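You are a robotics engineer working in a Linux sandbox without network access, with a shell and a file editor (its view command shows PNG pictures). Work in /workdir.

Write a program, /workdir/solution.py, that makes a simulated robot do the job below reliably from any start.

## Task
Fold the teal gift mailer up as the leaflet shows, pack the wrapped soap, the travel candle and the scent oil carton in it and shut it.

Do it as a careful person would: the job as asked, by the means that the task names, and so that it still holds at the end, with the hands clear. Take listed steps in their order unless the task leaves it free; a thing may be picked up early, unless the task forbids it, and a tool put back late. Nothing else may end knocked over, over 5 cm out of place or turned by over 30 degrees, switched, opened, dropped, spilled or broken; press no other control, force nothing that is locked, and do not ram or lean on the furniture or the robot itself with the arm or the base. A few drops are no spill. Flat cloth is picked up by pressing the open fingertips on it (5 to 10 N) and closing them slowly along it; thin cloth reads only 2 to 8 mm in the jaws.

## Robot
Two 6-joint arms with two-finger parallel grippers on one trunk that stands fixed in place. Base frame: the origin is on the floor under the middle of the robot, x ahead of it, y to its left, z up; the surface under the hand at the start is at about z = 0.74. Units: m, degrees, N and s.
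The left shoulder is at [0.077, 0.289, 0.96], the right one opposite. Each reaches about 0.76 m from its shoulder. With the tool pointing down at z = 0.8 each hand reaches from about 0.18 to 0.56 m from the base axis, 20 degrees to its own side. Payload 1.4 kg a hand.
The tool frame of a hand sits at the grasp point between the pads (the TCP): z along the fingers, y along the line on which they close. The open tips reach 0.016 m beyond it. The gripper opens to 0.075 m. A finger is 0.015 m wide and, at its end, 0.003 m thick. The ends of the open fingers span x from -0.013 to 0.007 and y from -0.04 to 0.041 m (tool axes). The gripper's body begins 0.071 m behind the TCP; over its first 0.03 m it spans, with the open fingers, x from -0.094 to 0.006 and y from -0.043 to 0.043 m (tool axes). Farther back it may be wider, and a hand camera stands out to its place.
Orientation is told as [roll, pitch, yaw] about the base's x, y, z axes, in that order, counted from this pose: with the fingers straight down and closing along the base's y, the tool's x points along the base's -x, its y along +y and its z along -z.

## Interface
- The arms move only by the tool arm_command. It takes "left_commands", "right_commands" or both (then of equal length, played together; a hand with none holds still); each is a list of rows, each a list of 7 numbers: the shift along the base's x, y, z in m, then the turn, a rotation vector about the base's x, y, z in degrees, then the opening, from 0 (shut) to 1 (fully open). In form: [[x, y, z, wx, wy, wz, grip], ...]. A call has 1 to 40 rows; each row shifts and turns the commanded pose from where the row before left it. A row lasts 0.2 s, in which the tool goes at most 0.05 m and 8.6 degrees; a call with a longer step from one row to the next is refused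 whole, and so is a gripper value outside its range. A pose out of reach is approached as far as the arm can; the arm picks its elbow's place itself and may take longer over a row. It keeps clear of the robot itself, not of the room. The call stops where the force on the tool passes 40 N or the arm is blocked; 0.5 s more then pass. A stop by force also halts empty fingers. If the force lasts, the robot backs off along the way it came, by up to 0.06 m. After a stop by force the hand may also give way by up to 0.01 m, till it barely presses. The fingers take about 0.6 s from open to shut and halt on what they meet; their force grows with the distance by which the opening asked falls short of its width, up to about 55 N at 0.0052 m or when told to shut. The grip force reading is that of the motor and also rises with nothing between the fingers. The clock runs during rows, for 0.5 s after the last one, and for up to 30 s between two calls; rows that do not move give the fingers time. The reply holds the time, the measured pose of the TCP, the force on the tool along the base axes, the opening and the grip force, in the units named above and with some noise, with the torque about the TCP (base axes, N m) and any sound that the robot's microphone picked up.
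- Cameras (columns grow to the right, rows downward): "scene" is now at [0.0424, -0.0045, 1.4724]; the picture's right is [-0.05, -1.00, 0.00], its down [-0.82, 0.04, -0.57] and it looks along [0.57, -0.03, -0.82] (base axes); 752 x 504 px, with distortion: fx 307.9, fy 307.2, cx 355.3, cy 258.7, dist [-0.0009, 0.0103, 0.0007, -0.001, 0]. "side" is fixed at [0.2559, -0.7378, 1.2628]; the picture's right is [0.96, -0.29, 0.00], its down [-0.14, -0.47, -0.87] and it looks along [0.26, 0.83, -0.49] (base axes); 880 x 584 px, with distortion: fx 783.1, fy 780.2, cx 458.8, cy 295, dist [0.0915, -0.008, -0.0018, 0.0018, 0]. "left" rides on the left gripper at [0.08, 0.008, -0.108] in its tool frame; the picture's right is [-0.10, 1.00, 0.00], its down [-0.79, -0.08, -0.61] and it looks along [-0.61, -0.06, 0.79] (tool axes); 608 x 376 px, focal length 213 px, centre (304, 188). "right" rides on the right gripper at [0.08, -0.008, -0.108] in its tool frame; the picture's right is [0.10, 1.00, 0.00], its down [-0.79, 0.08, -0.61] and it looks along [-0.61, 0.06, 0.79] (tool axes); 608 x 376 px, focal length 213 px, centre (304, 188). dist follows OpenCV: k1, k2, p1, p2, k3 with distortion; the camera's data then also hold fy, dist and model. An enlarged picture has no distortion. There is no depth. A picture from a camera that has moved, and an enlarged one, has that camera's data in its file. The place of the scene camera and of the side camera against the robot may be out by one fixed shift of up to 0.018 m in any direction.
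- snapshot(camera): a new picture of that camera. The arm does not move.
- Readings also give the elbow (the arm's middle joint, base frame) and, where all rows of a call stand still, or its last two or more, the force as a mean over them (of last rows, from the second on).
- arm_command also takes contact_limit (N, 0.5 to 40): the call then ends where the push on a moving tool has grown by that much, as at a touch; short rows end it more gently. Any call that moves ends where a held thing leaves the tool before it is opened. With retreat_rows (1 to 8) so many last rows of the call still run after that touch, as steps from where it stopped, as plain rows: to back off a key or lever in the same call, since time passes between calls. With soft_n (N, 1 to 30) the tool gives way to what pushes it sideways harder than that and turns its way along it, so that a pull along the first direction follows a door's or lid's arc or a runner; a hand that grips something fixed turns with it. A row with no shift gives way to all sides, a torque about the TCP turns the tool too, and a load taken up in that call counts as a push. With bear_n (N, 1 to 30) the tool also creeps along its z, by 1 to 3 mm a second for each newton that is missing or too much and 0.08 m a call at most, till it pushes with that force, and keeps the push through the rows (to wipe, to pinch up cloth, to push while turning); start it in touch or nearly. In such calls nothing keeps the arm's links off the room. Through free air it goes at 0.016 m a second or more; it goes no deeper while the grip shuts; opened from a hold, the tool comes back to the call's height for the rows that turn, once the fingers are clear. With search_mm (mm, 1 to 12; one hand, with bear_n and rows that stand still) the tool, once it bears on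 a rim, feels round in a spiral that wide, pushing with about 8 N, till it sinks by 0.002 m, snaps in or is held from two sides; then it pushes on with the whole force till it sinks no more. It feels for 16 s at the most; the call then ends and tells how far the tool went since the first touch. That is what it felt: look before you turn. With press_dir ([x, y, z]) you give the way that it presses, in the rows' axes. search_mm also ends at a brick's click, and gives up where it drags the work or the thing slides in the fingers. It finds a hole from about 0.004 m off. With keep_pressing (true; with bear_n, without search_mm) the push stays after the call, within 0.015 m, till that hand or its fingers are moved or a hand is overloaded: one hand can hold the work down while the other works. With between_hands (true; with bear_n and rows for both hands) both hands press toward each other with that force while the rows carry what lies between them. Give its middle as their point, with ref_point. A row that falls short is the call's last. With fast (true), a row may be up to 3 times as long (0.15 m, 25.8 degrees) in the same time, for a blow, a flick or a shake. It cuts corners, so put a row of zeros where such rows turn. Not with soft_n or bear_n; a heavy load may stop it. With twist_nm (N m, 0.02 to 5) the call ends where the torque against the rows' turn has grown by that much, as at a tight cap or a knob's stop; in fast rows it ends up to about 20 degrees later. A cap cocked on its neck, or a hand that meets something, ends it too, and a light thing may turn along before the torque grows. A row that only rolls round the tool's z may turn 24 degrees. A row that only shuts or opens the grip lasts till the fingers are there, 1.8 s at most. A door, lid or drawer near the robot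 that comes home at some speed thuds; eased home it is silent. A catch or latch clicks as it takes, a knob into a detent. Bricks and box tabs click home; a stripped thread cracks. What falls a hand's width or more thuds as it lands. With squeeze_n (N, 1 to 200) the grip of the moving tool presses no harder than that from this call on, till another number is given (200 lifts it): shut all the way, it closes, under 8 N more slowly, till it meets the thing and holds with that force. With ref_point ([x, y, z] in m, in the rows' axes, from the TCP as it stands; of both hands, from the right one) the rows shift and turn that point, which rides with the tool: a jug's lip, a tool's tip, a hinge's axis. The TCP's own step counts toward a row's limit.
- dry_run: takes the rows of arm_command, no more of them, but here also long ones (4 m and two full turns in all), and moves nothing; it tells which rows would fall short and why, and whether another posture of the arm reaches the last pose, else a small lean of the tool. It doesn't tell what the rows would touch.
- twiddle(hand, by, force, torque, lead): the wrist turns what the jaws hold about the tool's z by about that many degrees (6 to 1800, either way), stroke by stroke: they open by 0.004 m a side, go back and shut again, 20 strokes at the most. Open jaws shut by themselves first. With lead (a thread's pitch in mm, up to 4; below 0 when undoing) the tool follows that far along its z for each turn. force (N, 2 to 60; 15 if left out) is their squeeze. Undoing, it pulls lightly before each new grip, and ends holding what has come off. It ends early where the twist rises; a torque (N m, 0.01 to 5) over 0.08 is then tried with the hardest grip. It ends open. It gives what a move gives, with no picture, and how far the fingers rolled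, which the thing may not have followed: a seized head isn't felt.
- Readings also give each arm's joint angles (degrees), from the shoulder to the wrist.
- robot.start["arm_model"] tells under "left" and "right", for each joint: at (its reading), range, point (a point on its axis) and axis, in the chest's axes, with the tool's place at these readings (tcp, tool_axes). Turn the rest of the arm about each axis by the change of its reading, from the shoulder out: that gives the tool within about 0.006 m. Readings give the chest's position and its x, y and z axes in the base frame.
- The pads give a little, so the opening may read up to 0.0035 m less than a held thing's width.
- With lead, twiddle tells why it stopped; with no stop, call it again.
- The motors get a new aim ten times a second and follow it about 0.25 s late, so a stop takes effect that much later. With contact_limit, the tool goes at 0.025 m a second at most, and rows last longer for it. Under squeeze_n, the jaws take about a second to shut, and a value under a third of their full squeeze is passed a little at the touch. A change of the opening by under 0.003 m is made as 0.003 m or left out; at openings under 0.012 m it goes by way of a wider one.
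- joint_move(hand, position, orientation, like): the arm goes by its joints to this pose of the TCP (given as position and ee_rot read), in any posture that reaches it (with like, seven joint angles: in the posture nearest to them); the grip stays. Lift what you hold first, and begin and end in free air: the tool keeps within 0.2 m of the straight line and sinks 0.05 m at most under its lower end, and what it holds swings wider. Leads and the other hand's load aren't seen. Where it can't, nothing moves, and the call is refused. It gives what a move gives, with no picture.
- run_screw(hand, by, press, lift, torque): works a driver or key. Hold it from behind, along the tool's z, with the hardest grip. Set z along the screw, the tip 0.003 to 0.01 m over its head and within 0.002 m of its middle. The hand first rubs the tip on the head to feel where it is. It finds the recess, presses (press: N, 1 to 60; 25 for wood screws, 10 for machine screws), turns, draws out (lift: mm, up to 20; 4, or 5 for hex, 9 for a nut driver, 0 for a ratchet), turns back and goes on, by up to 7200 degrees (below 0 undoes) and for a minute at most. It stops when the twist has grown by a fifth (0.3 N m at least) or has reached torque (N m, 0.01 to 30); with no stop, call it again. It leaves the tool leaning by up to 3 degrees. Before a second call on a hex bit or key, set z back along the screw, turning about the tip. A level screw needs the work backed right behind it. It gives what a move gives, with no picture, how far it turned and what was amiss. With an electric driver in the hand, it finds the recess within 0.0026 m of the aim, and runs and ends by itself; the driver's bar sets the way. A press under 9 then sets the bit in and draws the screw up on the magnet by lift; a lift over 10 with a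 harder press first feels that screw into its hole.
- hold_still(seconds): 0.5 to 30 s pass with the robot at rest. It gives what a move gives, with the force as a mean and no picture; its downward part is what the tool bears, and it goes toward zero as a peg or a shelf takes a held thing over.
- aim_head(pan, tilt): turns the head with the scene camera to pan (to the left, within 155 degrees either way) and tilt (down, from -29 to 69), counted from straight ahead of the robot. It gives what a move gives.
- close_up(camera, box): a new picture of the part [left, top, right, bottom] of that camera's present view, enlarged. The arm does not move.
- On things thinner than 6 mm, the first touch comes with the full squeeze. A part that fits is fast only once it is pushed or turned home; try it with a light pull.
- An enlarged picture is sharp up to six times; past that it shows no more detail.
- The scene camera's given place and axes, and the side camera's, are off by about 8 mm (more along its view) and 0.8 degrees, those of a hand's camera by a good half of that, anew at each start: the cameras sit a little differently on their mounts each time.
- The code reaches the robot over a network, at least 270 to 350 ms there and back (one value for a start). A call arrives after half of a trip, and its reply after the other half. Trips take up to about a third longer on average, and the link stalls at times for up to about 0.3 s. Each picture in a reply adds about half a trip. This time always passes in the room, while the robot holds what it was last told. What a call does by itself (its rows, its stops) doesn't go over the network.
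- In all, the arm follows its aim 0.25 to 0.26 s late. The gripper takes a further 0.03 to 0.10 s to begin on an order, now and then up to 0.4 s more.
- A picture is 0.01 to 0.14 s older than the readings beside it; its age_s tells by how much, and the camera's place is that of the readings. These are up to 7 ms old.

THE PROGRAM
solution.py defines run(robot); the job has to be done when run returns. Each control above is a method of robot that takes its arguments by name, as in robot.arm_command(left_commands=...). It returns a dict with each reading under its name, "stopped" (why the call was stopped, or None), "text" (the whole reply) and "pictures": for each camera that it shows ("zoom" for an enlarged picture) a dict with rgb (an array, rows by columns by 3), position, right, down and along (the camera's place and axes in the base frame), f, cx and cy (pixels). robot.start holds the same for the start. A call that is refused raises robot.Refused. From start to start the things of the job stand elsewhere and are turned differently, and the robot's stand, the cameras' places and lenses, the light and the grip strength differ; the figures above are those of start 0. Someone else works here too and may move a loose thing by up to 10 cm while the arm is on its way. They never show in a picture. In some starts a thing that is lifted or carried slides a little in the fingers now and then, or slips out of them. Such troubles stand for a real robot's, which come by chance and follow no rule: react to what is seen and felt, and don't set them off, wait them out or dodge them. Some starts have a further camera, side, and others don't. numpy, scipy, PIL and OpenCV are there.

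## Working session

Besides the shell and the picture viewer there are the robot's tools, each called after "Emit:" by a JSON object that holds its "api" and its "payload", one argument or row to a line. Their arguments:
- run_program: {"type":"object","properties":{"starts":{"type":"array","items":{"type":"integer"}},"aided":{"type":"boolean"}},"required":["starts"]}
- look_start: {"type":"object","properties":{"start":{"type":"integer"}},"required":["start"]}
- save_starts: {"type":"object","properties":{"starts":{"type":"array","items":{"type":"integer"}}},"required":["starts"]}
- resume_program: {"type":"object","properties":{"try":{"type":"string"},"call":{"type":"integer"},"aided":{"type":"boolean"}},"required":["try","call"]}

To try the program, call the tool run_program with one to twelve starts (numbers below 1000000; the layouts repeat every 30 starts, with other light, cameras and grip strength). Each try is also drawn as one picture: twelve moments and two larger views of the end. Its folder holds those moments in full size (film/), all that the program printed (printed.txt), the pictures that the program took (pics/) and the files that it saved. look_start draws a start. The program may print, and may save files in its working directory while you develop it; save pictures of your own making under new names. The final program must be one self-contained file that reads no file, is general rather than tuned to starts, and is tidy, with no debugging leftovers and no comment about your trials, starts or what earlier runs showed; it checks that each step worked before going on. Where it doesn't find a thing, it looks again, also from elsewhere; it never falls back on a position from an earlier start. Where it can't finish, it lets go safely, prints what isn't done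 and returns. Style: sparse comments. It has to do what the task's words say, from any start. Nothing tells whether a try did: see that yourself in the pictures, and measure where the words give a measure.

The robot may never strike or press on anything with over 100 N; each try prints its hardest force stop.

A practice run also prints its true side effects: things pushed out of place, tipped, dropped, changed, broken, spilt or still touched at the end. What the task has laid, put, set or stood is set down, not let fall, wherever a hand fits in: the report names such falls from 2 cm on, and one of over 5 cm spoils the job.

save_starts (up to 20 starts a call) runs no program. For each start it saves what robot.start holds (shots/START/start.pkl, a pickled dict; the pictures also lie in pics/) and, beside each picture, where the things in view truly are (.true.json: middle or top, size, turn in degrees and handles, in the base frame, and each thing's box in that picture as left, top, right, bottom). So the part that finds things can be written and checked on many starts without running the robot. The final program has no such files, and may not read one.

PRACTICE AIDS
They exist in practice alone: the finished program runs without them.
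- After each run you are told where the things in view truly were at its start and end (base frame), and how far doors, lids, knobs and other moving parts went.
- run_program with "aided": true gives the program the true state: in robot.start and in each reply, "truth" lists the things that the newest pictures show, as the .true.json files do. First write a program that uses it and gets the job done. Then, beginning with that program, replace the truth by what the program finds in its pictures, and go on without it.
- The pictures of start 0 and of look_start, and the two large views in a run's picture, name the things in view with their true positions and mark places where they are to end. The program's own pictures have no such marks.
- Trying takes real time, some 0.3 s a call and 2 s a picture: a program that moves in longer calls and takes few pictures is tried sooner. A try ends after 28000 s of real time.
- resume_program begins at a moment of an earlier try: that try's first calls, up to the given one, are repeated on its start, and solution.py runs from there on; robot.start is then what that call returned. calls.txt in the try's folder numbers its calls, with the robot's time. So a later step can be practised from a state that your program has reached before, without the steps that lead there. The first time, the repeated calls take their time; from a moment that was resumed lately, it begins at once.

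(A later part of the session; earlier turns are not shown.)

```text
truly, parts that move: teal gift mailer front wall turns from 90 (shut) to 0 (open) degrees: 0 at the start, 0 to 150.3 on the way, 89.1 at the end; teal gift mailer left front ear turns from 90 (shut) to 0 (open) degrees: -0 at the start, -38 to 151.6 on the way, 89.5 at the end; teal gift mailer right front ear turns from 90 (shut) to 0 (open) degrees: -0 at the start, -38 to 165 on the way, 89.5 at the end; teal gift mailer left outer wall turns from 90 (shut) to 0 (open) degrees: -0 at the start, -0.4 to 90.5 on the way, 89.5 at the end; teal gift mailer right outer wall turns from 90 (shut) to 0 (open) degrees: -0 at the start, -0.1 to 90.5 on the way, 89.5 at the end; teal gift mailer left wall top turns from 90 (shut) to 0 (open) degrees: 0 at the start, 0 to 98.3 on the way, 93.1 at the end; teal gift mailer right wall top turns from 90 (shut) to 0 (open) degrees: 0 at the start, -0.2 to 89.5 on the way, 86.2 at the end; teal gift mailer back wall turns from 90 (shut) to 0 (open) degrees: -0 at the start, -0 to 148.2 on the way, 91.3 at the end
The mailer is folded, packed and shut.

start 238: the program ran to its end; ended at 1039 s after 460 calls; force stops 0; side effects: none; picture: runs/100_start238/film.png
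truly, at the start (base frame, m): teal gift mailer middle [0.442, 0.096, 0.741], turned -74.0 degrees; wrapped soap middle [0.471, -0.308, 0.759], turned -39.0 degrees; teal gift mailer inside top [0.445, 0.097, 0.743], turned -74.0 degrees; travel candle middle [0.534, -0.244, 0.761], turned -42.0 degrees; scent oil carton middle [0.586, -0.176, 0.761], turned -47.0 degrees; teal gift mailer front wall middle [0.364, 0.074, 0.741], turned to 0.0 degrees (shut 90.0, open 0.0); teal gift mailer left front ear middle [0.333, 0.183, 0.741], turned to -0.0 degrees (shut 90.0, open 0.0); teal gift mailer left outer wall middle [0.408, 0.212, 0.741], turned to -0.0 degrees (shut 90.0, open 0.0); teal gift mailer right front ear middle [0.396, -0.035, 0.741], turned to -0.0 degrees (shut 90.0, open 0.0); teal gift mailer left wall top middle [0.399, 0.242, 0.741], turned to 0.0 degrees (shut 90.0, open 0.0); teal gift mailer left inner wall middle [0.39, 0.271, 0.741], turned to 0.0 degrees (shut 90.0, open 0.0); teal gift mailer right outer wall middle [0.475, -0.02, 0.741], turned to -0.0 degrees (shut 90.0, open 0.0); teal gift mailer back wall middle [0.52, 0.119, 0.741], turned to -0.0 degrees (shut 90.0, open 0.0); teal gift mailer left back ear middle [0.487, 0.228, 0.741], turned to 0.0 degrees (shut 90.0, open 0.0); teal gift mailer right wall top middle [0.484, -0.049, 0.741], turned to 0.0 degrees (shut 90.0, open 0.0); teal gift mailer right back ear middle [0.55, 0.01, 0.741], turned to 0.0 degrees (shut 90.0, open 0.0)
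truly, at the end (base frame, m): teal gift mailer middle [0.425, 0.093, 0.741], turned -86.0 degrees; wrapped soap middle [0.428, 0.048, 0.753], turned 5.0 degrees; teal gift mailer inside top [0.429, 0.093, 0.743], turned -86.0 degrees; travel candle middle [0.441, 0.106, 0.755], turned -49.0 degrees; scent oil carton middle [0.424, 0.147, 0.755], turned 5.0 degrees; teal gift mailer left front ear middle [0.388, 0.181, 0.768], turned to 89.5 degrees (shut 90.0, open 0.0); teal gift mailer left wall top middle [0.419, 0.183, 0.796], turned to 92.4 degrees (shut 90.0, open 0.0); teal gift mailer left outer wall middle [0.419, 0.186, 0.769], turned to 89.5 degrees (shut 90.0, open 0.0); teal gift mailer left inner wall middle [0.419, 0.179, 0.769], turned to 86.8 degrees (shut 90.0, open 0.0); teal gift mailer left lid wing middle [0.42, 0.174, 0.774], turned to 90.8 degrees (shut 90.0, open 0.0); teal gift mailer left back ear middle [0.449, 0.185, 0.767], turned to 89.5 degrees (shut 90.0, open 0.0); gift goods board middle [0.531, -0.241, 0.744], turned -42.0 degrees; teal gift mailer front wall middle [0.371, 0.089, 0.769], turned to 89.1 degrees (shut 90.0, open 0.0); teal gift mailer tuck flap middle [0.374, 0.09, 0.768], turned to 88.3 degrees (shut 90.0, open 0.0); teal gift mailer lid middle [0.425, 0.093, 0.794], turned to 91.2 degrees (shut 90.0, open 0.0)
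truly, parts that move: teal gift mailer front wall turns from 90 (shut) to 0 (open) degrees: 0 at the start, 0 to 149.5 on the way, 89.1 at the end; teal gift mailer left front ear turns from 90 (shut) to 0 (open) degrees: -0 at the start, -36 to 153.1 on the way, 89.5 at the end; teal gift mailer left outer wall turns from 90 (shut) to 0 (open) degrees: -0 at the start, -0.4 to 90.5 on the way, 89.5 at the end; teal gift mailer right front ear turns from 90 (shut) to 0 (open) degrees: -0 at the start, -36 to 166.9 on the way, 89.5 at the end; teal gift mailer left wall top turns from 90 (shut) to 0 (open) degrees: 0 at the start, -0.1 to 98.3 on the way, 92.4 at the end; teal gift mailer left inner wall turns from 90 (shut) to 0 (open) degrees: 0 at the start, 0 to 109.2 on the way, 86.8 at the end; teal gift mailer right outer wall turns from 90 (shut) to 0 (open) degrees: -0 at the start, -0.1 to 90.7 on the way, 89.6 at the end; teal gift mailer back wall turns from 90 (shut) to 0 (open) degrees: -0 at the start, -0 to 148.1 on the way, 91.3 at the end
The mailer is folded, packed and shut.

start 239: the program ran to its end; ended at 1072 s after 470 calls; force stops 0; side effects: none; picture: runs/100_start239/film.png
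truly, at the start (base frame, m): teal gift mailer middle [0.396, 0.158, 0.741], turned -119.0 degrees; wrapped soap middle [0.657, -0.16, 0.759], turned 86.0 degrees; teal gift mailer inside top [0.399, 0.156, 0.743], turned -119.0 degrees; travel candle middle [0.568, -0.145, 0.761], turned 83.0 degrees; scent oil carton middle [0.483, -0.142, 0.761], turned 78.0 degrees; teal gift mailer front wall middle [0.325, 0.197, 0.741], turned to 0.0 degrees (shut 90.0, open 0.0); teal gift mailer right front ear middle [0.271, 0.097, 0.741], turned to -0.0 degrees (shut 90.0, open 0.0); teal gift mailer right outer wall middle [0.338, 0.052, 0.741], turned to -0.0 degrees (shut 90.0, open 0.0); teal gift mailer left front ear middle [0.38, 0.296, 0.741], turned to -0.0 degrees (shut 90.0, open 0.0); teal gift mailer back wall middle [0.468, 0.119, 0.741], turned to -0.0 degrees (shut 90.0, open 0.0); teal gift mailer left outer wall middle [0.454, 0.264, 0.741], turned to -0.0 degrees (shut 90.0, open 0.0); teal gift mailer right wall top middle [0.323, 0.025, 0.741], turned to 0.0 degrees (shut 90.0, open 0.0); teal gift mailer right back ear middle [0.412, 0.02, 0.741], turned to 0.0 degrees (shut 90.0, open 0.0); teal gift mailer left wall top middle [0.469, 0.292, 0.741], turned to 0.0 degrees (shut 90.0, open 0.0); teal gift mailer left back ear middle [0.521, 0.22, 0.741], turned to 0.0 degrees (shut 90.0, open 0.0); teal gift mailer right inner wall middle [0.309, -0.002, 0.741], turned to 0.0 degrees (shut 90.0, open 0.0)
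truly, at the end (base frame, m): teal gift mailer middle [0.394, 0.07, 0.741], turned -88.0 degrees; wrapped soap middle [0.386, 0.023, 0.753], turned 2.0 degrees; teal gift mailer inside top [0.398, 0.07, 0.743], turned -88.0 degrees; travel candle middle [0.412, 0.082, 0.755], turned 69.0 degrees; scent oil carton middle [0.397, 0.123, 0.755], turned 4.0 degrees; teal gift mailer left wall top middle [0.392, 0.16, 0.796], turned to 92.7 degrees (shut 90.0, open 0.0); teal gift mailer left front ear middle [0.361, 0.159, 0.768], turned to 89.5 degrees (shut 90.0, open 0.0); teal gift mailer left outer wall middle [0.391, 0.163, 0.769], turned to 89.5 degrees (shut 90.0, open 0.0); teal gift mailer left inner wall middle [0.392, 0.156, 0.769], turned to 86.5 degrees (shut 90.0, open 0.0); teal gift mailer left lid wing middle [0.392, 0.15, 0.774], turned to 94.3 degrees (shut 90.0, open 0.0); teal gift mailer left back ear middle [0.421, 0.161, 0.767], turned to 89.5 degrees (shut 90.0, open 0.0); teal gift mailer front wall middle [0.34, 0.068, 0.769], turned to 89.1 degrees (shut 90.0, open 0.0); teal gift mailer tuck flap middle [0.343, 0.068, 0.768], turned to 88.3 degrees (shut 90.0, open 0.0); teal gift mailer lid middle [0.395, 0.07, 0.794], turned to 91.2 degrees (shut 90.0, open 0.0); teal gift mailer right front ear middle [0.366, -0.021, 0.768], turned to 89.5 degrees (shut 90.0, open 0.0); teal gift mailer right wall top middle [0.397, -0.02, 0.796], turned to 92.1 degrees (shut 90.0, open 0.0)
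truly, parts that move: teal gift mailer front wall turns from 90 (shut) to 0 (open) degrees: 0 at the start, 0 to 150.2 on the way, 89.1 at the end; teal gift mailer right front ear turns from 90 (shut) to 0 (open) degrees: -0 at the start, -37.5 to 162.7 on the way, 89.5 at the end; teal gift mailer right outer wall turns from 90 (shut) to 0 (open) degrees: -0 at the start, -0.1 to 90.5 on the way, 89.5 at the end; teal gift mailer left front ear turns from 90 (shut) to 0 (open) degrees: -0 at the start, -37.5 to 152.6 on the way, 89.5 at the end; teal gift mailer back wall turns from 90 (shut) to 0 (open) degrees: -0 at the start, -0.1 to 148.6 on the way, 91.3 at the end; teal gift mailer left outer wall turns from 90 (shut) to 0 (open) degrees: -0 at the start, -0.3 to 90.5 on the way, 89.5 at the end; teal gift mailer right wall top turns from 90 (shut) to 0 (open) degrees: 0 at the start, -0.3 to 93.4 on the way, 92.1 at the end; teal gift mailer right back ear turns from 90 (shut) to 0 (open) degrees: 0 at the start, -25.7 to 164.8 on the way, 89.5 at the end
The mailer is folded, packed and shut.

start 216: the program ran to its end; ended at 607 s after 237 calls; force stops 0; side effects: none; picture: runs/100_start216/film.png
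truly, at the start (base frame, m): teal gift mailer middle [0.384, 0.332, 0.741], turned -63.0 degrees; wrapped soap middle [0.345, -0.182, 0.759], turned -21.0 degrees; teal gift mailer inside top [0.387, 0.334, 0.743], turned -63.0 degrees; travel candle middle [0.384, -0.101, 0.761], turned -24.0 degrees; scent oil carton middle [0.412, -0.02, 0.761], turned -29.0 degrees; teal gift mailer front wall middle [0.311, 0.295, 0.741], turned to 0.0 degrees (shut 90.0, open 0.0); teal gift mailer right front ear middle [0.363, 0.194, 0.741], turned to -0.0 degrees (shut 90.0, open 0.0); teal gift mailer right outer wall middle [0.438, 0.224, 0.741], turned to -0.0 degrees (shut 90.0, open 0.0); teal gift mailer left front ear middle [0.261, 0.397, 0.741], turned to -0.0 degrees (shut 90.0, open 0.0); teal gift mailer right wall top middle [0.452, 0.196, 0.741], turned to 0.0 degrees (shut 90.0, open 0.0); teal gift mailer right inner wall middle [0.466, 0.169, 0.741], turned to 0.0 degrees (shut 90.0, open 0.0); teal gift mailer left outer wall middle [0.329, 0.44, 0.741], turned to -0.0 degrees (shut 90.0, open 0.0); teal gift mailer back wall middle [0.456, 0.369, 0.741], turned to -0.0 degrees (shut 90.0, open 0.0); teal gift mailer right back ear middle [0.506, 0.267, 0.741], turned to 0.0 degrees (shut 90.0, open 0.0); teal gift mailer left wall top middle [0.315, 0.467, 0.741], turned to 0.0 degrees (shut 90.0, open 0.0); gift goods board middle [0.381, -0.099, 0.744], turned -24.0 degrees
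truly, at the end (base frame, m): teal gift mailer middle [0.419, 0.261, 0.742], turned -73.0 degrees; wrapped soap middle [0.345, -0.182, 0.759], turned -21.0 degrees; teal gift mailer inside top [0.423, 0.262, 0.743], turned -73.0 degrees; travel candle middle [0.384, -0.101, 0.761], turned -24.0 degrees; scent oil carton middle [0.412, -0.02, 0.761], turned -29.0 degrees; teal gift mailer left front ear middle [0.324, 0.349, 0.766], turned to -21.5 degrees (shut 90.0, open 0.0); teal gift mailer left inner wall middle [0.367, 0.434, 0.749], turned to 14.6 degrees (shut 90.0, open 0.0); teal gift mailer left wall top middle [0.375, 0.406, 0.742], turned to 0.3 degrees (shut 90.0, open 0.0); teal gift mailer left outer wall middle [0.384, 0.377, 0.742], turned to 0.0 degrees (shut 90.0, open 0.0); teal gift mailer left back ear middle [0.455, 0.39, 0.762], turned to -7.9 degrees (shut 90.0, open 0.0); teal gift mailer left lid wing middle [0.499, 0.391, 0.832], turned to 4.3 degrees (shut 90.0, open 0.0); teal gift mailer front wall middle [0.365, 0.244, 0.769], turned to 83.3 degrees (shut 90.0, open 0.0); teal gift mailer back wall middle [0.486, 0.281, 0.765], turned to 56.8 degrees (shut 90.0, open 0.0); teal gift mailer lid middle [0.529, 0.294, 0.83], turned to -1.9 degrees (shut 90.0, open 0.0); teal gift mailer tuck flap middle [0.57, 0.306, 0.893], turned to 0.5 degrees (shut 90.0, open 0.0); teal gift mailer right front ear middle [0.413, 0.166, 0.77], turned to 93.3 degrees (shut 90.0, open 0.0)
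truly, parts that move: teal gift mailer front wall turns from 90 (shut) to 0 (open) degrees: 0 at the start, 0 to 150.2 on the way, 83.3 at the end; teal gift mailer right front ear turns from 90 (shut) to 0 (open) degrees: -0 at the start, -39.9 to 171.9 on the way, 93.3 at the end; teal gift mailer right outer wall turns from 90 (shut) to 0 (open) degrees: -0 at the start, -0.1 to 5.9 on the way, -0 at the end; teal gift mailer left front ear turns from 90 (shut) to 0 (open) degrees: -0 at the start, -39.9 to -0 on the way, -21.5 at the end; teal gift mailer right wall top turns from 90 (shut) to 0 (open) degrees: 0 at the start, 0 to 2 on the way, 0.9 at the end; teal gift mailer right inner wall turns from 90 (shut) to 0 (open) degrees: 0 at the start, 0 to 39 on the way, 14.3 at the end; teal gift mailer left outer wall turns from 90 (shut) to 0 (open) degrees: -0 at the start, -0.2 to 0.7 on the way, 0 at the end; teal gift mailer back wall turns from 90 (shut) to 0 (open) degrees: -0 at the start, -0.1 to 148.6 on the way, 56.8 at the end
Not done: the mailer is not folded, not packed, not shut (the back wall does not stay up).

start 224: the program ran to its end; ended at 1071 s after 473 calls; force stops 0; side effects: none; picture: runs/100_start224/film.png
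truly, at the start (base frame, m): teal gift mailer middle [0.284, 0.31, 0.741], turned -82.0 degrees; wrapped soap middle [0.442, -0.076, 0.759], turned 136.0 degrees; teal gift mailer inside top [0.287, 0.31, 0.743], turned -82.0 degrees; travel candle middle [0.374, -0.135, 0.761], turned 133.0 degrees; scent oil carton middle [0.317, -0.198, 0.761], turned 128.0 degrees; teal gift mailer right back ear middle [0.379, 0.208, 0.741], turned to 0.0 degrees (shut 90.0, open 0.0); teal gift mailer right lid wing middle [0.458, 0.231, 0.741], turned to 0.0 degrees (shut 90.0, open 0.0); teal gift mailer back wall middle [0.364, 0.321, 0.741], turned to -0.0 degrees (shut 90.0, open 0.0); teal gift mailer right outer wall middle [0.3, 0.19, 0.741], turned to -0.0 degrees (shut 90.0, open 0.0); teal gift mailer lid middle [0.443, 0.332, 0.741], turned to -0.0 degrees (shut 90.0, open 0.0); teal gift mailer right wall top middle [0.304, 0.159, 0.741], turned to 0.0 degrees (shut 90.0, open 0.0); teal gift mailer right inner wall middle [0.309, 0.129, 0.741], turned to 0.0 degrees (shut 90.0, open 0.0); gift goods board middle [0.377, -0.138, 0.744], turned 133.0 degrees; teal gift mailer tuck flap middle [0.519, 0.342, 0.741], turned to -0.0 degrees (shut 90.0, open 0.0); teal gift mailer right front ear middle [0.22, 0.186, 0.741], turned to -0.0 degrees (shut 90.0, open 0.0); teal gift mailer front wall middle [0.203, 0.298, 0.741], turned to 0.0 degrees (shut 90.0, open 0.0)
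truly, at the end (base frame, m): teal gift mailer middle [0.419, 0.108, 0.741], turned -87.0 degrees; wrapped soap middle [0.423, 0.067, 0.753], turned -178.0 degrees; teal gift mailer inside top [0.423, 0.108, 0.743], turned -87.0 degrees; travel candle middle [0.436, 0.122, 0.755], turned 110.0 degrees; scent oil carton middle [0.42, 0.166, 0.755], turned -176.0 degrees; teal gift mailer left front ear middle [0.385, 0.197, 0.768], turned to 89.5 degrees (shut 90.0, open 0.0); teal gift mailer left wall top middle [0.415, 0.198, 0.796], turned to 93.1 degrees (shut 90.0, open 0.0); teal gift mailer left outer wall middle [0.415, 0.201, 0.769], turned to 89.5 degrees (shut 90.0, open 0.0); teal gift mailer left inner wall middle [0.415, 0.194, 0.769], turned to 86.1 degrees (shut 90.0, open 0.0); teal gift mailer left lid wing middle [0.416, 0.19, 0.774], turned to 89.7 degrees (shut 90.0, open 0.0); teal gift mailer left back ear middle [0.445, 0.199, 0.767], turned to 89.5 degrees (shut 90.0, open 0.0); gift goods board middle [0.377, -0.138, 0.744], turned 133.0 degrees; teal gift mailer front wall middle [0.365, 0.106, 0.769], turned to 89.1 degrees (shut 90.0, open 0.0); teal gift mailer tuck flap middle [0.368, 0.106, 0.768], turned to 88.3 degrees (shut 90.0, open 0.0); teal gift mailer lid middle [0.42, 0.108, 0.794], turned to 91.2 degrees (shut 90.0, open 0.0); teal gift mailer back wall middle [0.473, 0.11, 0.769], turned to 91.3 degrees (shut 90.0, open 0.0)
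truly, parts that move: teal gift mailer right back ear turns from 90 (shut) to 0 (open) degrees: 0 at the start, -31.1 to 165.5 on the way, 89.5 at the end; teal gift mailer right lid wing turns from 90 (shut) to 0 (open) degrees: 0 at the start, 0 to 172 on the way, 89.5 at the end; teal gift mailer back wall turns from 90 (shut) to 0 (open) degrees: -0 at the start, -0 to 150 on the way, 91.3 at the end; teal gift mailer right outer wall turns from 90 (shut) to 0 (open) degrees: -0 at the start, -0.1 to 90.6 on the way, 89.5 at the end; teal gift mailer lid turns from 90 (shut) to 0 (open) degrees: -0 at the start, -40.1 to 91.2 on the way, 91.2 at the end; teal gift mailer right wall top turns from 90 (shut) to 0 (open) degrees: 0 at the start, 0 to 94.3 on the way, 85.7 at the end; teal gift mailer right inner wall turns from 90 (shut) to 0 (open) degrees: 0 at the start, 0 to 110 on the way, 93.6 at the end; teal gift mailer tuck flap turns from 90 (shut) to 0 (open) degrees: -0 at the start, -0.2 to 126.1 on the way, 88.3 at the end
The mailer is folded, packed and shut.

start 222: the program ran to its end; ended at 1101 s after 467 calls; force stops 1, the hardest at 40 N; side effects: none; picture: runs/100_start222/film.png
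truly, at the start (base frame, m): teal gift mailer middle [0.502, 0.259, 0.741], turned -84.0 degrees; wrapped soap middle [0.529, -0.028, 0.759], turned -139.0 degrees; teal gift mailer inside top [0.506, 0.259, 0.743], turned -84.0 degrees; travel candle middle [0.581, -0.102, 0.761], turned -142.0 degrees; scent oil carton middle [0.639, -0.164, 0.761], turned -147.0 degrees; teal gift mailer right front ear middle [0.433, 0.138, 0.741], turned to -0.0 degrees (shut 90.0, open 0.0); teal gift mailer front wall middle [0.421, 0.251, 0.741], turned to 0.0 degrees (shut 90.0, open 0.0); teal gift mailer right outer wall middle [0.514, 0.138, 0.741], turned to -0.0 degrees (shut 90.0, open 0.0); teal gift mailer right wall top middle [0.517, 0.108, 0.741], turned to 0.0 degrees (shut 90.0, open 0.0); teal gift mailer right inner wall middle [0.52, 0.077, 0.741], turned to 0.0 degrees (shut 90.0, open 0.0); teal gift mailer left front ear middle [0.412, 0.364, 0.741], turned to -0.0 degrees (shut 90.0, open 0.0); gift goods board middle [0.584, -0.099, 0.744], turned -142.0 degrees; teal gift mailer right back ear middle [0.593, 0.153, 0.741], turned to 0.0 degrees (shut 90.0, open 0.0); teal gift mailer left outer wall middle [0.491, 0.379, 0.741], turned to -0.0 degrees (shut 90.0, open 0.0); teal gift mailer back wall middle [0.584, 0.267, 0.741], turned to -0.0 degrees (shut 90.0, open 0.0); teal gift mailer left wall top middle [0.488, 0.41, 0.741], turned to 0.0 degrees (shut 90.0, open 0.0)
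truly, at the end (base frame, m): teal gift mailer middle [0.421, 0.126, 0.741], turned -88.0 degrees; wrapped soap middle [0.423, 0.08, 0.753], turned -176.0 degrees; teal gift mailer inside top [0.425, 0.126, 0.743], turned -88.0 degrees; travel candle middle [0.438, 0.138, 0.755], turned -163.0 degrees; scent oil carton middle [0.421, 0.179, 0.755], turned -177.0 degrees; teal gift mailer left front ear middle [0.387, 0.215, 0.768], turned to 89.5 degrees (shut 90.0, open 0.0); teal gift mailer left wall top middle [0.418, 0.216, 0.796], turned to 91.6 degrees (shut 90.0, open 0.0); teal gift mailer left outer wall middle [0.418, 0.219, 0.769], turned to 89.5 degrees (shut 90.0, open 0.0); teal gift mailer left inner wall middle [0.418, 0.212, 0.769], turned to 87.7 degrees (shut 90.0, open 0.0); teal gift mailer left lid wing middle [0.419, 0.208, 0.774], turned to 90.8 degrees (shut 90.0, open 0.0); teal gift mailer left back ear middle [0.448, 0.217, 0.767], turned to 89.5 degrees (shut 90.0, open 0.0); teal gift mailer front wall middle [0.367, 0.124, 0.769], turned to 89.1 degrees (shut 90.0, open 0.0); teal gift mailer tuck flap middle [0.37, 0.124, 0.768], turned to 88.4 degrees (shut 90.0, open 0.0); teal gift mailer lid middle [0.422, 0.126, 0.794], turned to 91.2 degrees (shut 90.0, open 0.0); teal gift mailer back wall middle [0.475, 0.128, 0.769], turned to 91.3 degrees (shut 90.0, open 0.0)
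truly, parts that move: teal gift mailer right front ear turns from 90 (shut) to 0 (open) degrees: -0 at the start, -38.9 to 172 on the way, 89.5 at the end; teal gift mailer front wall turns from 90 (shut) to 0 (open) degrees: 0 at the start, 0 to 150.4 on the way, 89.1 at the end; teal gift mailer right outer wall turns from 90 (shut) to 0 (open) degrees: -0 at the start, -0.1 to 91.7 on the way, 89.5 at the end; teal gift mailer right wall top turns from 90 (shut) to 0 (open) degrees: 0 at the start, -0.1 to 94.1 on the way, 92.9 at the end; teal gift mailer right inner wall turns from 90 (shut) to 0 (open) degrees: 0 at the start, 0 to 109.5 on the way, 86.4 at the end; teal gift mailer left front ear turns from 90 (shut) to 0 (open) degrees: -0 at the start, -38.9 to 152.5 on the way, 89.5 at the end; teal gift mailer right back ear turns from 90 (shut) to 0 (open) degrees: 0 at the start, -25.3 to 164.1 on the way, 89.5 at the end; teal gift mailer left outer wall turns from 90 (shut) to 0 (open) degrees: -0 at the start, -0.3 to 90.5 on the way, 89.5 at the end
The mailer is folded, packed and shut.

start 234: the program ran to its end; ended at 1138 s after 485 calls; force stops 0; side effects: none; picture: runs/100_start234/film.png
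truly, at the start (base frame, m): teal gift mailer middle [0.406, 0.238, 0.741], turned -116.0 degrees; wrapped soap middle [0.376, -0.257, 0.759], turned -26.0 degrees; teal gift mailer inside top [0.41, 0.236, 0.743], turned -116.0 degrees; travel candle middle [0.423, -0.18, 0.761], turned -29.0 degrees; scent oil carton middle [0.458, -0.103, 0.761], turned -34.0 degrees; teal gift mailer right front ear middle [0.285, 0.171, 0.741], turned to -0.0 degrees (shut 90.0, open 0.0); teal gift mailer right outer wall middle [0.353, 0.129, 0.741], turned to -0.0 degrees (shut 90.0, open 0.0); teal gift mailer front wall middle [0.333, 0.273, 0.741], turned to 0.0 degrees (shut 90.0, open 0.0); teal gift mailer right wall top middle [0.34, 0.101, 0.741], turned to 0.0 degrees (shut 90.0, open 0.0); teal gift mailer right inner wall middle [0.327, 0.074, 0.741], turned to 0.0 degrees (shut 90.0, open 0.0); teal gift mailer right back ear middle [0.429, 0.101, 0.741], turned to 0.0 degrees (shut 90.0, open 0.0); teal gift mailer back wall middle [0.48, 0.202, 0.741], turned to -0.0 degrees (shut 90.0, open 0.0); teal gift mailer left front ear middle [0.384, 0.375, 0.741], turned to -0.0 degrees (shut 90.0, open 0.0); teal gift mailer left outer wall middle [0.459, 0.347, 0.741], turned to -0.0 degrees (shut 90.0, open 0.0); teal gift mailer right lid wing middle [0.508, 0.075, 0.741], turned to 0.0 degrees (shut 90.0, open 0.0); teal gift mailer lid middle [0.552, 0.167, 0.741], turned to -0.0 degrees (shut 90.0, open 0.0)
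truly, at the end (base frame, m): teal gift mailer middle [0.428, 0.094, 0.741], turned -87.0 degrees; wrapped soap middle [0.432, 0.051, 0.753], turned 2.0 degrees; teal gift mailer inside top [0.432, 0.095, 0.743], turned -87.0 degrees; travel candle middle [0.443, 0.108, 0.755], turned -42.0 degrees; scent oil carton middle [0.427, 0.15, 0.755], turned 7.0 degrees; gift goods board middle [0.42, -0.178, 0.744], turned -29.0 degrees; teal gift mailer left front ear middle [0.393, 0.183, 0.768], turned to 89.5 degrees (shut 90.0, open 0.0); teal gift mailer left wall top middle [0.423, 0.185, 0.796], turned to 90.6 degrees (shut 90.0, open 0.0); teal gift mailer left outer wall middle [0.423, 0.188, 0.769], turned to 89.5 degrees (shut 90.0, open 0.0); teal gift mailer left inner wall middle [0.424, 0.181, 0.769], turned to 88.6 degrees (shut 90.0, open 0.0); teal gift mailer left lid wing middle [0.424, 0.177, 0.774], turned to 89.4 degrees (shut 90.0, open 0.0); teal gift mailer left back ear middle [0.453, 0.186, 0.767], turned to 89.5 degrees (shut 90.0, open 0.0); teal gift mailer front wall middle [0.374, 0.092, 0.769], turned to 89.2 degrees (shut 90.0, open 0.0); teal gift mailer tuck flap middle [0.377, 0.092, 0.768], turned to 88.1 degrees (shut 90.0, open 0.0); teal gift mailer lid middle [0.428, 0.094, 0.794], turned to 91.4 degrees (shut 90.0, open 0.0)
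truly, parts that move: teal gift mailer right front ear turns from 90 (shut) to 0 (open) degrees: -0 at the start, -29.1 to 164.4 on the way, 89.5 at the end; teal gift mailer right outer wall turns from 90 (shut) to 0 (open) degrees: -0 at the start, -0.1 to 90.6 on the way, 89.5 at the end; teal gift mailer front wall turns from 90 (shut) to 0 (open) degrees: 0 at the start, 0 to 147.9 on the way, 89.2 at the end; teal gift mailer right wall top turns from 90 (shut) to 0 (open) degrees: 0 at the start, -0.3 to 85.1 on the way, 85 at the end; teal gift mailer right inner wall turns from 90 (shut) to 0 (open) degrees: 0 at the start, 0 to 111.1 on the way, 94.2 at the end; teal gift mailer right back ear turns from 90 (shut) to 0 (open) degrees: 0 at the start, -25 to 165.7 on the way, 89.5 at the end; teal gift mailer back wall turns from 90 (shut) to 0 (open) degrees: -0 at the start, -0.1 to 148.2 on the way, 91.1 at the end; teal gift mailer left front ear turns from 90 (shut) to 0 (open) degrees: -0 at the start, -29.1 to 152.6 on the way, 89.5 at the end
The mailer is folded, packed and shut.

start 226: the program ran to its end; ended at 1177 s after 504 calls; force stops 0; side effects: none; picture: runs/100_start226/film.png
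truly, at the start (base frame, m): teal gift mailer middle [0.33, 0.225, 0.741], turned -98.0 degrees; wrapped soap middle [0.274, -0.272, 0.759], turned -13.0 degrees; teal gift mailer inside top [0.334, 0.224, 0.743], turned -98.0 degrees; travel candle middle [0.303, -0.187, 0.761], turned -16.0 degrees; scent oil carton middle [0.32, -0.103, 0.761], turned -21.0 degrees; teal gift mailer right outer wall middle [0.312, 0.105, 0.741], turned to -0.0 degrees (shut 90.0, open 0.0); teal gift mailer right wall top middle [0.308, 0.074, 0.741], turned to 0.0 degrees (shut 90.0, open 0.0); teal gift mailer right front ear middle [0.234, 0.124, 0.741], turned to -0.0 degrees (shut 90.0, open 0.0); gift goods board middle [0.299, -0.186, 0.744], turned -16.0 degrees; teal gift mailer right inner wall middle [0.303, 0.044, 0.741], turned to 0.0 degrees (shut 90.0, open 0.0); teal gift mailer right back ear middle [0.393, 0.101, 0.741], turned to 0.0 degrees (shut 90.0, open 0.0); teal gift mailer front wall middle [0.25, 0.236, 0.741], turned to 0.0 degrees (shut 90.0, open 0.0); teal gift mailer back wall middle [0.411, 0.213, 0.741], turned to -0.0 degrees (shut 90.0, open 0.0); teal gift mailer right lid wing middle [0.476, 0.1, 0.741], turned to 0.0 degrees (shut 90.0, open 0.0); teal gift mailer lid middle [0.49, 0.201, 0.741], turned to -0.0 degrees (shut 90.0, open 0.0); teal gift mailer left outer wall middle [0.348, 0.344, 0.741], turned to -0.0 degrees (shut 90.0, open 0.0)
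truly, at the end (base frame, m): teal gift mailer middle [0.426, 0.07, 0.742], turned -88.0 degrees; wrapped soap middle [0.422, 0.03, 0.753], turned 3.0 degrees; teal gift mailer inside top [0.43, 0.07, 0.743], turned -88.0 degrees; travel candle middle [0.44, 0.086, 0.755], turned -66.0 degrees; scent oil carton middle [0.425, 0.127, 0.755], turned 6.0 degrees; gift goods board middle [0.299, -0.19, 0.744], turned -17.0 degrees; teal gift mailer left front ear middle [0.392, 0.159, 0.768], turned to 89.5 degrees (shut 90.0, open 0.0); teal gift mailer left wall top middle [0.423, 0.16, 0.796], turned to 93.4 degrees (shut 90.0, open 0.0); teal gift mailer left outer wall middle [0.422, 0.163, 0.769], turned to 89.5 degrees (shut 90.0, open 0.0); teal gift mailer left inner wall middle [0.423, 0.156, 0.769], turned to 85.9 degrees (shut 90.0, open 0.0); teal gift mailer left lid wing middle [0.423, 0.152, 0.774], turned to 90.9 degrees (shut 90.0, open 0.0); teal gift mailer left back ear middle [0.452, 0.161, 0.767], turned to 89.5 degrees (shut 90.0, open 0.0); teal gift mailer right front ear middle [0.399, -0.021, 0.768], turned to 89.5 degrees (shut 90.0, open 0.0); teal gift mailer right wall top middle [0.43, -0.02, 0.796], turned to 94.9 degrees (shut 90.0, open 0.0)
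truly, parts that move: teal gift mailer right outer wall turns from 90 (shut) to 0 (open) degrees: -0 at the start, -0.1 to 90.7 on the way, 89.5 at the end; teal gift mailer right wall top turns from 90 (shut) to 0 (open) degrees: 0 at the start, 0 to 95 on the way, 94.9 at the end; teal gift mailer right front ear turns from 90 (shut) to 0 (open) degrees: -0 at the start, -33.9 to 168.5 on the way, 89.5 at the end; teal gift mailer right inner wall turns from 90 (shut) to 0 (open) degrees: 0 at the start, -0.1 to 110.9 on the way, 85 at the end; teal gift mailer right back ear turns from 90 (shut) to 0 (open) degrees: 0 at the start, -25.9 to 162.7 on the way, 89.5 at the end; teal gift mailer front wall turns from 90 (shut) to 0 (open) degrees: 0 at the start, 0 to 149 on the way, 89.1 at the end; teal gift mailer back wall turns from 90 (shut) to 0 (open) degrees: -0 at the start, -0 to 148.4 on the way, 91.3 at the end; teal gift mailer right lid wing turns from 90 (shut) to 0 (open) degrees: 0 at the start, 0 to 172 on the way, 91.9 at the end
The mailer is folded, packed and shut.

start 236: the program ran to its end; ended at 1051 s after 468 calls; force stops 0; side effects: none; picture: runs/100_start236/film.png
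truly, at the start (base frame, m): teal gift mailer middle [0.334, 0.128, 0.741], turned -126.0 degrees; wrapped soap middle [0.279, -0.395, 0.759], turned 5.0 degrees; teal gift mailer inside top [0.337, 0.126, 0.743], turned -126.0 degrees; travel candle middle [0.28, -0.305, 0.761], turned 2.0 degrees; scent oil carton middle [0.27, -0.22, 0.761], turned -3.0 degrees; gift goods board middle [0.276, -0.305, 0.744], turned 2.0 degrees; teal gift mailer right outer wall middle [0.263, 0.03, 0.741], turned to -0.0 degrees (shut 90.0, open 0.0); teal gift mailer right wall top middle [0.245, 0.005, 0.741], turned to 0.0 degrees (shut 90.0, open 0.0); teal gift mailer right front ear middle [0.202, 0.083, 0.741], turned to -0.0 degrees (shut 90.0, open 0.0); teal gift mailer right inner wall middle [0.227, -0.019, 0.741], turned to 0.0 degrees (shut 90.0, open 0.0); teal gift mailer right back ear middle [0.332, -0.011, 0.741], turned to 0.0 degrees (shut 90.0, open 0.0); teal gift mailer front wall middle [0.268, 0.176, 0.741], turned to 0.0 degrees (shut 90.0, open 0.0); teal gift mailer back wall middle [0.4, 0.081, 0.741], turned to -0.0 degrees (shut 90.0, open 0.0); teal gift mailer right lid wing middle [0.406, -0.049, 0.741], turned to 0.0 degrees (shut 90.0, open 0.0); teal gift mailer lid middle [0.465, 0.034, 0.741], turned to -0.0 degrees (shut 90.0, open 0.0); teal gift mailer left outer wall middle [0.405, 0.226, 0.741], turned to -0.0 degrees (shut 90.0, open 0.0)
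truly, at the end (base frame, m): teal gift mailer middle [0.413, 0.087, 0.741], turned -88.0 degrees; wrapped soap middle [0.417, 0.042, 0.753], turned 1.0 degrees; teal gift mailer inside top [0.417, 0.087, 0.743], turned -88.0 degrees; travel candle middle [0.428, 0.099, 0.755], turned -54.0 degrees; scent oil carton middle [0.41, 0.14, 0.755], turned 5.0 degrees; gift goods board middle [0.276, -0.305, 0.744], turned 2.0 degrees; teal gift mailer left wall top middle [0.411, 0.177, 0.796], turned to 93.2 degrees (shut 90.0, open 0.0); teal gift mailer left front ear middle [0.38, 0.176, 0.768], turned to 89.5 degrees (shut 90.0, open 0.0); teal gift mailer left outer wall middle [0.411, 0.181, 0.769], turned to 89.5 degrees (shut 90.0, open 0.0); teal gift mailer left inner wall middle [0.411, 0.173, 0.769], turned to 86.0 degrees (shut 90.0, open 0.0); teal gift mailer left lid wing middle [0.412, 0.167, 0.774], turned to 96.8 degrees (shut 90.0, open 0.0); teal gift mailer left back ear middle [0.441, 0.178, 0.767], turned to 89.5 degrees (shut 90.0, open 0.0); teal gift mailer front wall middle [0.359, 0.086, 0.769], turned to 89.1 degrees (shut 90.0, open 0.0); teal gift mailer tuck flap middle [0.362, 0.086, 0.768], turned to 88.3 degrees (shut 90.0, open 0.0); teal gift mailer lid middle [0.414, 0.087, 0.794], turned to 91.2 degrees (shut 90.0, open 0.0)
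truly, parts that move: teal gift mailer right outer wall turns from 90 (shut) to 0 (open) degrees: -0 at the start, -0.1 to 90.6 on the way, 89.5 at the end; teal gift mailer right wall top turns from 90 (shut) to 0 (open) degrees: 0 at the start, -0.1 to 94.8 on the way, 89 at the end; teal gift mailer right front ear turns from 90 (shut) to 0 (open) degrees: -0 at the start, -35.6 to 170 on the way, 89.5 at the end; teal gift mailer right inner wall turns from 90 (shut) to 0 (open) degrees: 0 at the start, 0 to 110.2 on the way, 90.2 at the end; teal gift mailer right back ear turns from 90 (shut) to 0 (open) degrees: 0 at the start, -26.1 to 164 on the way, 89.5 at the end; teal gift mailer front wall turns from 90 (shut) to 0 (open) degrees: 0 at the start, 0 to 149.5 on the way, 89.1 at the end; teal gift mailer back wall turns from 90 (shut) to 0 (open) degrees: -0 at the start, -0 to 148.5 on the way, 91.3 at the end; teal gift mailer right lid wing turns from 90 (shut) to 0 (open) degrees: 0 at the start, 0 to 172 on the way, 91.7 at the end
The mailer is folded, packed and shut.

start 214: the program ran to its end; ended at 1098 s after 476 calls; force stops 0; side effects: none; picture: runs/100_start214/film.png
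truly, at the start (base frame, m): teal gift mailer middle [0.416, 0.211, 0.741], turned -66.0 degrees; wrapped soap middle [0.48, -0.061, 0.759], turned -161.0 degrees; teal gift mailer inside top [0.42, 0.212, 0.743], turned -66.0 degrees; travel candle middle [0.502, -0.149, 0.761], turned -164.0 degrees; scent oil carton middle [0.533, -0.228, 0.761], turned -169.0 degrees; teal gift mailer front wall middle [0.342, 0.177, 0.741], turned to 0.0 degrees (shut 90.0, open 0.0); teal gift mailer left front ear middle [0.296, 0.281, 0.741], turned to -0.0 degrees (shut 90.0, open 0.0); teal gift mailer left outer wall middle [0.366, 0.321, 0.741], turned to -0.0 degrees (shut 90.0, open 0.0); teal gift mailer left wall top middle [0.354, 0.349, 0.741], turned to 0.0 degrees (shut 90.0, open 0.0); teal gift mailer right front ear middle [0.39, 0.074, 0.741], turned to -0.0 degrees (shut 90.0, open 0.0); teal gift mailer back wall middle [0.491, 0.244, 0.741], turned to -0.0 degrees (shut 90.0, open 0.0); teal gift mailer left inner wall middle [0.341, 0.376, 0.741], turned to 0.0 degrees (shut 90.0, open 0.0); teal gift mailer right outer wall middle [0.466, 0.1, 0.741], turned to -0.0 degrees (shut 90.0, open 0.0); teal gift mailer left back ear middle [0.442, 0.347, 0.741], turned to 0.0 degrees (shut 90.0, open 0.0); teal gift mailer right wall top middle [0.479, 0.072, 0.741], turned to 0.0 degrees (shut 90.0, open 0.0); teal gift mailer right back ear middle [0.536, 0.14, 0.741], turned to 0.0 degrees (shut 90.0, open 0.0)
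truly, at the end (base frame, m): teal gift mailer middle [0.43, 0.114, 0.741], turned -83.0 degrees; wrapped soap middle [0.424, 0.076, 0.753], turned -176.0 degrees; teal gift mailer inside top [0.434, 0.114, 0.743], turned -83.0 degrees; travel candle middle [0.445, 0.129, 0.755], turned -176.0 degrees; scent oil carton middle [0.423, 0.168, 0.755], turned -170.0 degrees; teal gift mailer left wall top middle [0.419, 0.203, 0.796], turned to 92.2 degrees (shut 90.0, open 0.0); teal gift mailer left front ear middle [0.389, 0.2, 0.768], turned to 89.5 degrees (shut 90.0, open 0.0); teal gift mailer left outer wall middle [0.419, 0.207, 0.769], turned to 89.5 degrees (shut 90.0, open 0.0); teal gift mailer left inner wall middle [0.42, 0.2, 0.769], turned to 87.1 degrees (shut 90.0, open 0.0); teal gift mailer left lid wing middle [0.421, 0.194, 0.774], turned to 92.6 degrees (shut 90.0, open 0.0); teal gift mailer left back ear middle [0.449, 0.207, 0.767], turned to 89.5 degrees (shut 90.0, open 0.0); teal gift mailer front wall middle [0.376, 0.107, 0.769], turned to 89.2 degrees (shut 90.0, open 0.0); teal gift mailer tuck flap middle [0.379, 0.108, 0.768], turned to 88.3 degrees (shut 90.0, open 0.0); teal gift mailer lid middle [0.43, 0.114, 0.794], turned to 91.3 degrees (shut 90.0, open 0.0); gift goods board middle [0.506, -0.148, 0.744], turned -164.0 degrees; teal gift mailer back wall middle [0.483, 0.12, 0.769], turned to 91.3 degrees (shut 90.0, open 0.0)
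truly, parts that move: teal gift mailer front wall turns from 90 (shut) to 0 (open) degrees: 0 at the start, 0 to 149.5 on the way, 89.2 at the end; teal gift mailer left front ear turns from 90 (shut) to 0 (open) degrees: -0 at the start, -35.3 to 152.5 on the way, 89.5 at the end; teal gift mailer left outer wall turns from 90 (shut) to 0 (open) degrees: -0 at the start, -0.4 to 90.5 on the way, 89.5 at the end; teal gift mailer left wall top turns from 90 (shut) to 0 (open) degrees: 0 at the start, 0 to 98.2 on the way, 92.2 at the end; teal gift mailer right front ear turns from 90 (shut) to 0 (open) degrees: -0 at the start, -35.3 to 164.8 on the way, 89.5 at the end; teal gift mailer back wall turns from 90 (shut) to 0 (open) degrees: -0 at the start, -0 to 148.4 on the way, 91.3 at the end; teal gift mailer left inner wall turns from 90 (shut) to 0 (open) degrees: 0 at the start, 0 to 110.4 on the way, 87.1 at the end; teal gift mailer right outer wall turns from 90 (shut) to 0 (open) degrees: -0 at the start, -0.1 to 90.5 on the way, 89.6 at the end
The mailer is folded, packed and shut.
```

View /workdir/runs/100_start216/film.png

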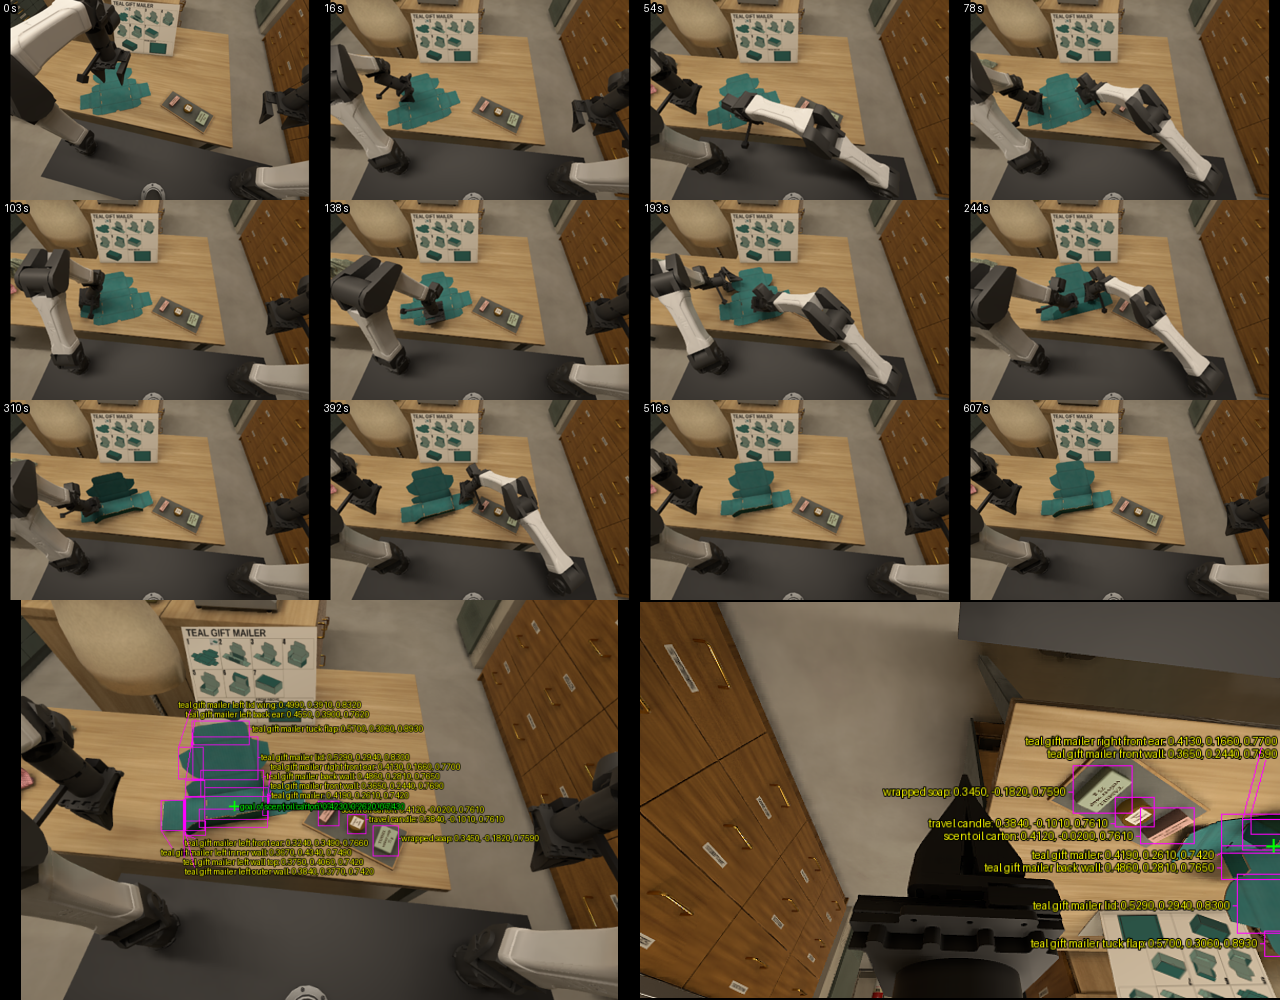

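View /workdir/runs/100_start214/film.png

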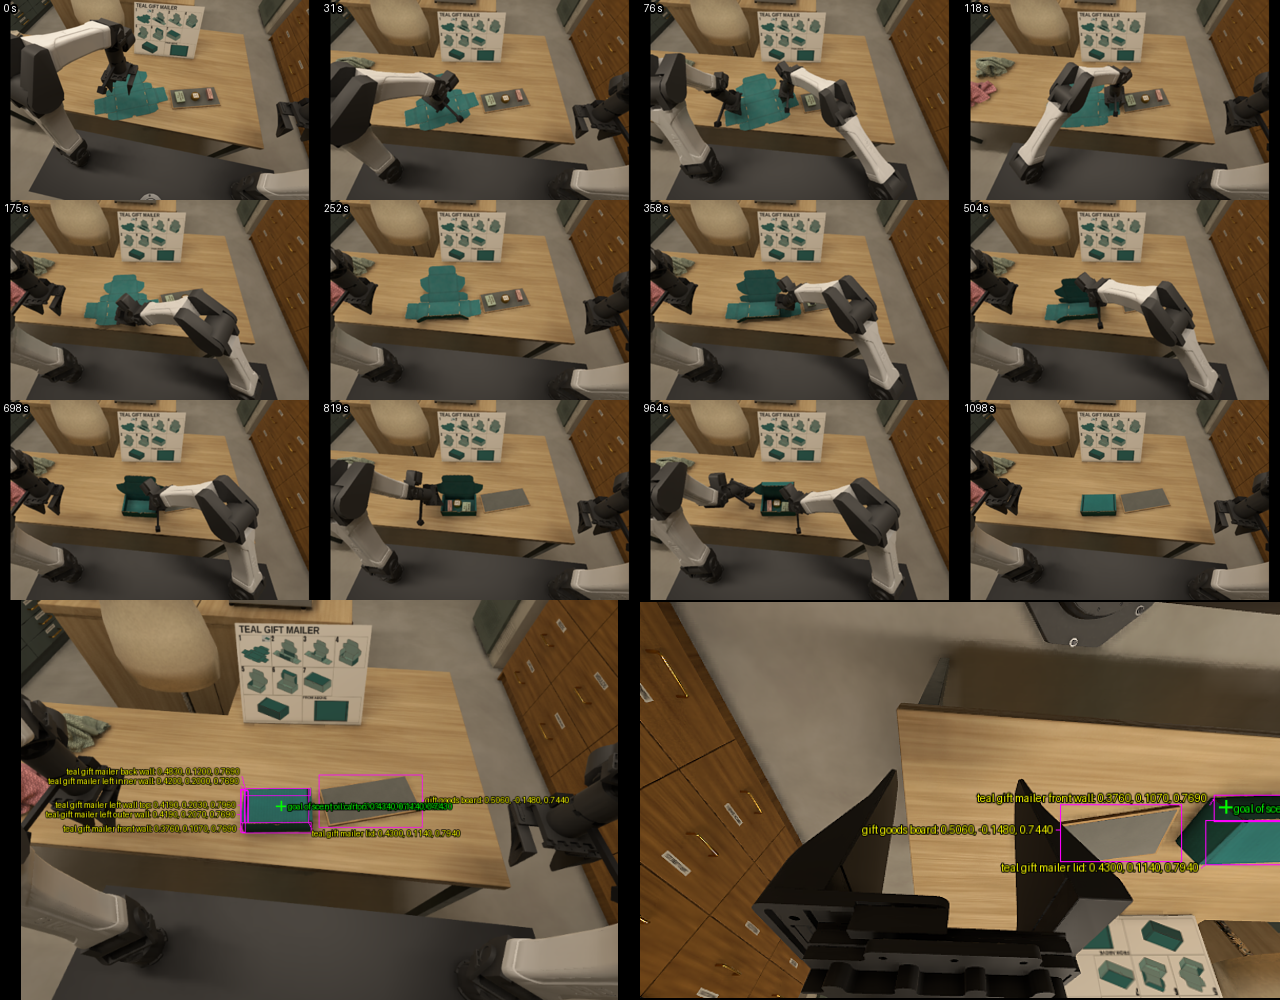

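```bash
cd /workdir && cp solution.py final_100.py && ls runs/100_start216 runs/100_start216/pics | head -80; sed -n 1,5p runs/100_start216/calls.txt | cut -c1-250; grep -n close_up runs/100_start216/calls.txt | cut -c1-140; cat r.sh rr.sh; cat dev.py | head -150
```

```text
runs/100_start216:
calls.txt
film
film.png
pics
printed.txt
solution.py

runs/100_start216/pics:
000_left.json
000_left.png
000_right.json
000_right.png
000_scene.json
000_scene.png
000_side.json
000_side.png
003_scene.json
003_scene.png
004_zoom.json
004_zoom.png
005_scene.json
005_scene.png
007_left.json
007_left.png
010_left.json
010_left.png
012_left.json
012_left.png
015_left.json
015_left.png
018_left.json
018_left.png
021_left.json
021_left.png
025_right.json
025_right.png
027_right.json
027_right.png
030_right.json
030_right.png
032_right.json
032_right.png
035_right.json
035_right.png
037_right.json
037_right.png
040_right.json
040_right.png
042_zoom.json
042_zoom.png
044_zoom.json
044_zoom.png
046_zoom.json
046_zoom.png
050_zoom.json
050_zoom.png
057_zoom.json
057_zoom.png
059_zoom.json
059_zoom.png
067_zoom.json
067_zoom.png
070_zoom.json
070_zoom.png
078_zoom.json
078_zoom.png
080_zoom.json
080_zoom.png
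088_zoom.json
088_zoom.png
090_zoom.json
090_zoom.png
098_zoom.json
098_zoom.png
100_zoom.json
100_zoom.png
114_zoom.json
114_zoom.png
117_zoom.json
1 2.1 s arm_command
2 3.5 s aim_head
3 3.8 s snapshot
4 4.4 s close_up
5 5.1 s snapshot
4:4 4.4 s close_up
34:34 65.7 s close_up
35:35 66.2 s close_up
37:37 70.9 s close_up
39:39 77.8 s close_up
44:44 90.0 s close_up
46:46 94.2 s close_up
52:52 107.8 s close_up
54:54 113.8 s close_up
60:60 129.7 s close_up
62:62 134.8 s close_up
68:68 148.8 s close_up
70:70 155.0 s close_up
76:76 169.3 s close_up
78:78 177.3 s close_up
89:89 212.2 s close_up
91:91 220.4 s close_up
94:94 232.0 s close_up
108:108 256.2 s close_up
110:110 263.0 s close_up
113:113 273.1 s close_up
125:125 300.6 s close_up
127:127 306.0 s close_up
130:130 316.0 s close_up
141:141 351.6 s close_up
143:143 356.7 s close_up
146:146 365.8 s close_up
151:151 380.0 s close_up
153:153 386.6 s close_up
156:156 396.2 s close_up
169:169 424.6 s close_up
171:171 430.3 s close_up
173:173 436.8 s close_up
179:179 451.3 s close_up
181:181 456.6 s close_up
183:183 462.9 s close_up
188:188 474.1 s close_up
190:190 480.9 s close_up
193:193 490.2 s close_up
201:201 515.8 s close_up
203:203 522.6 s close_up
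206:206 532.1 s close_up
218:218 559.9 s close_up
220:220 566.6 s close_up
223:223 576.2 s close_up
235:235 604.0 s close_up
# usage: sh r.sh TRY CKNAME 'python statements before work' 'steps'
sh mk.sh <<F
def run(robot):
    j=resume(robot,Job,'$1','$2')
    $3
    try: j.look(j.mailer); ${4:-j.work(j.folding_steps); j.work(j.packing_steps); j.work(j.closing_steps)}
    except GiveUp as e: print('GIVEUP',e)
    except Stop: return
    dev_end(j)
F
# usage: sh rr.sh "TRY:CK TRY:CK ..." 'setup' 'steps'
sh mk.sh <<F
def run(robot):
    j=resume(robot,Job,*pick_ck(robot,'$1'))
    $2
    try: j.look(j.mailer); ${3:-j.work(j.folding_steps); j.work(j.packing_steps); j.work(j.closing_steps)}
    except GiveUp as e: print('GIVEUP',e)
    except Stop: return
    dev_end(j)
Fcat: dev.py: No such file or directory
```

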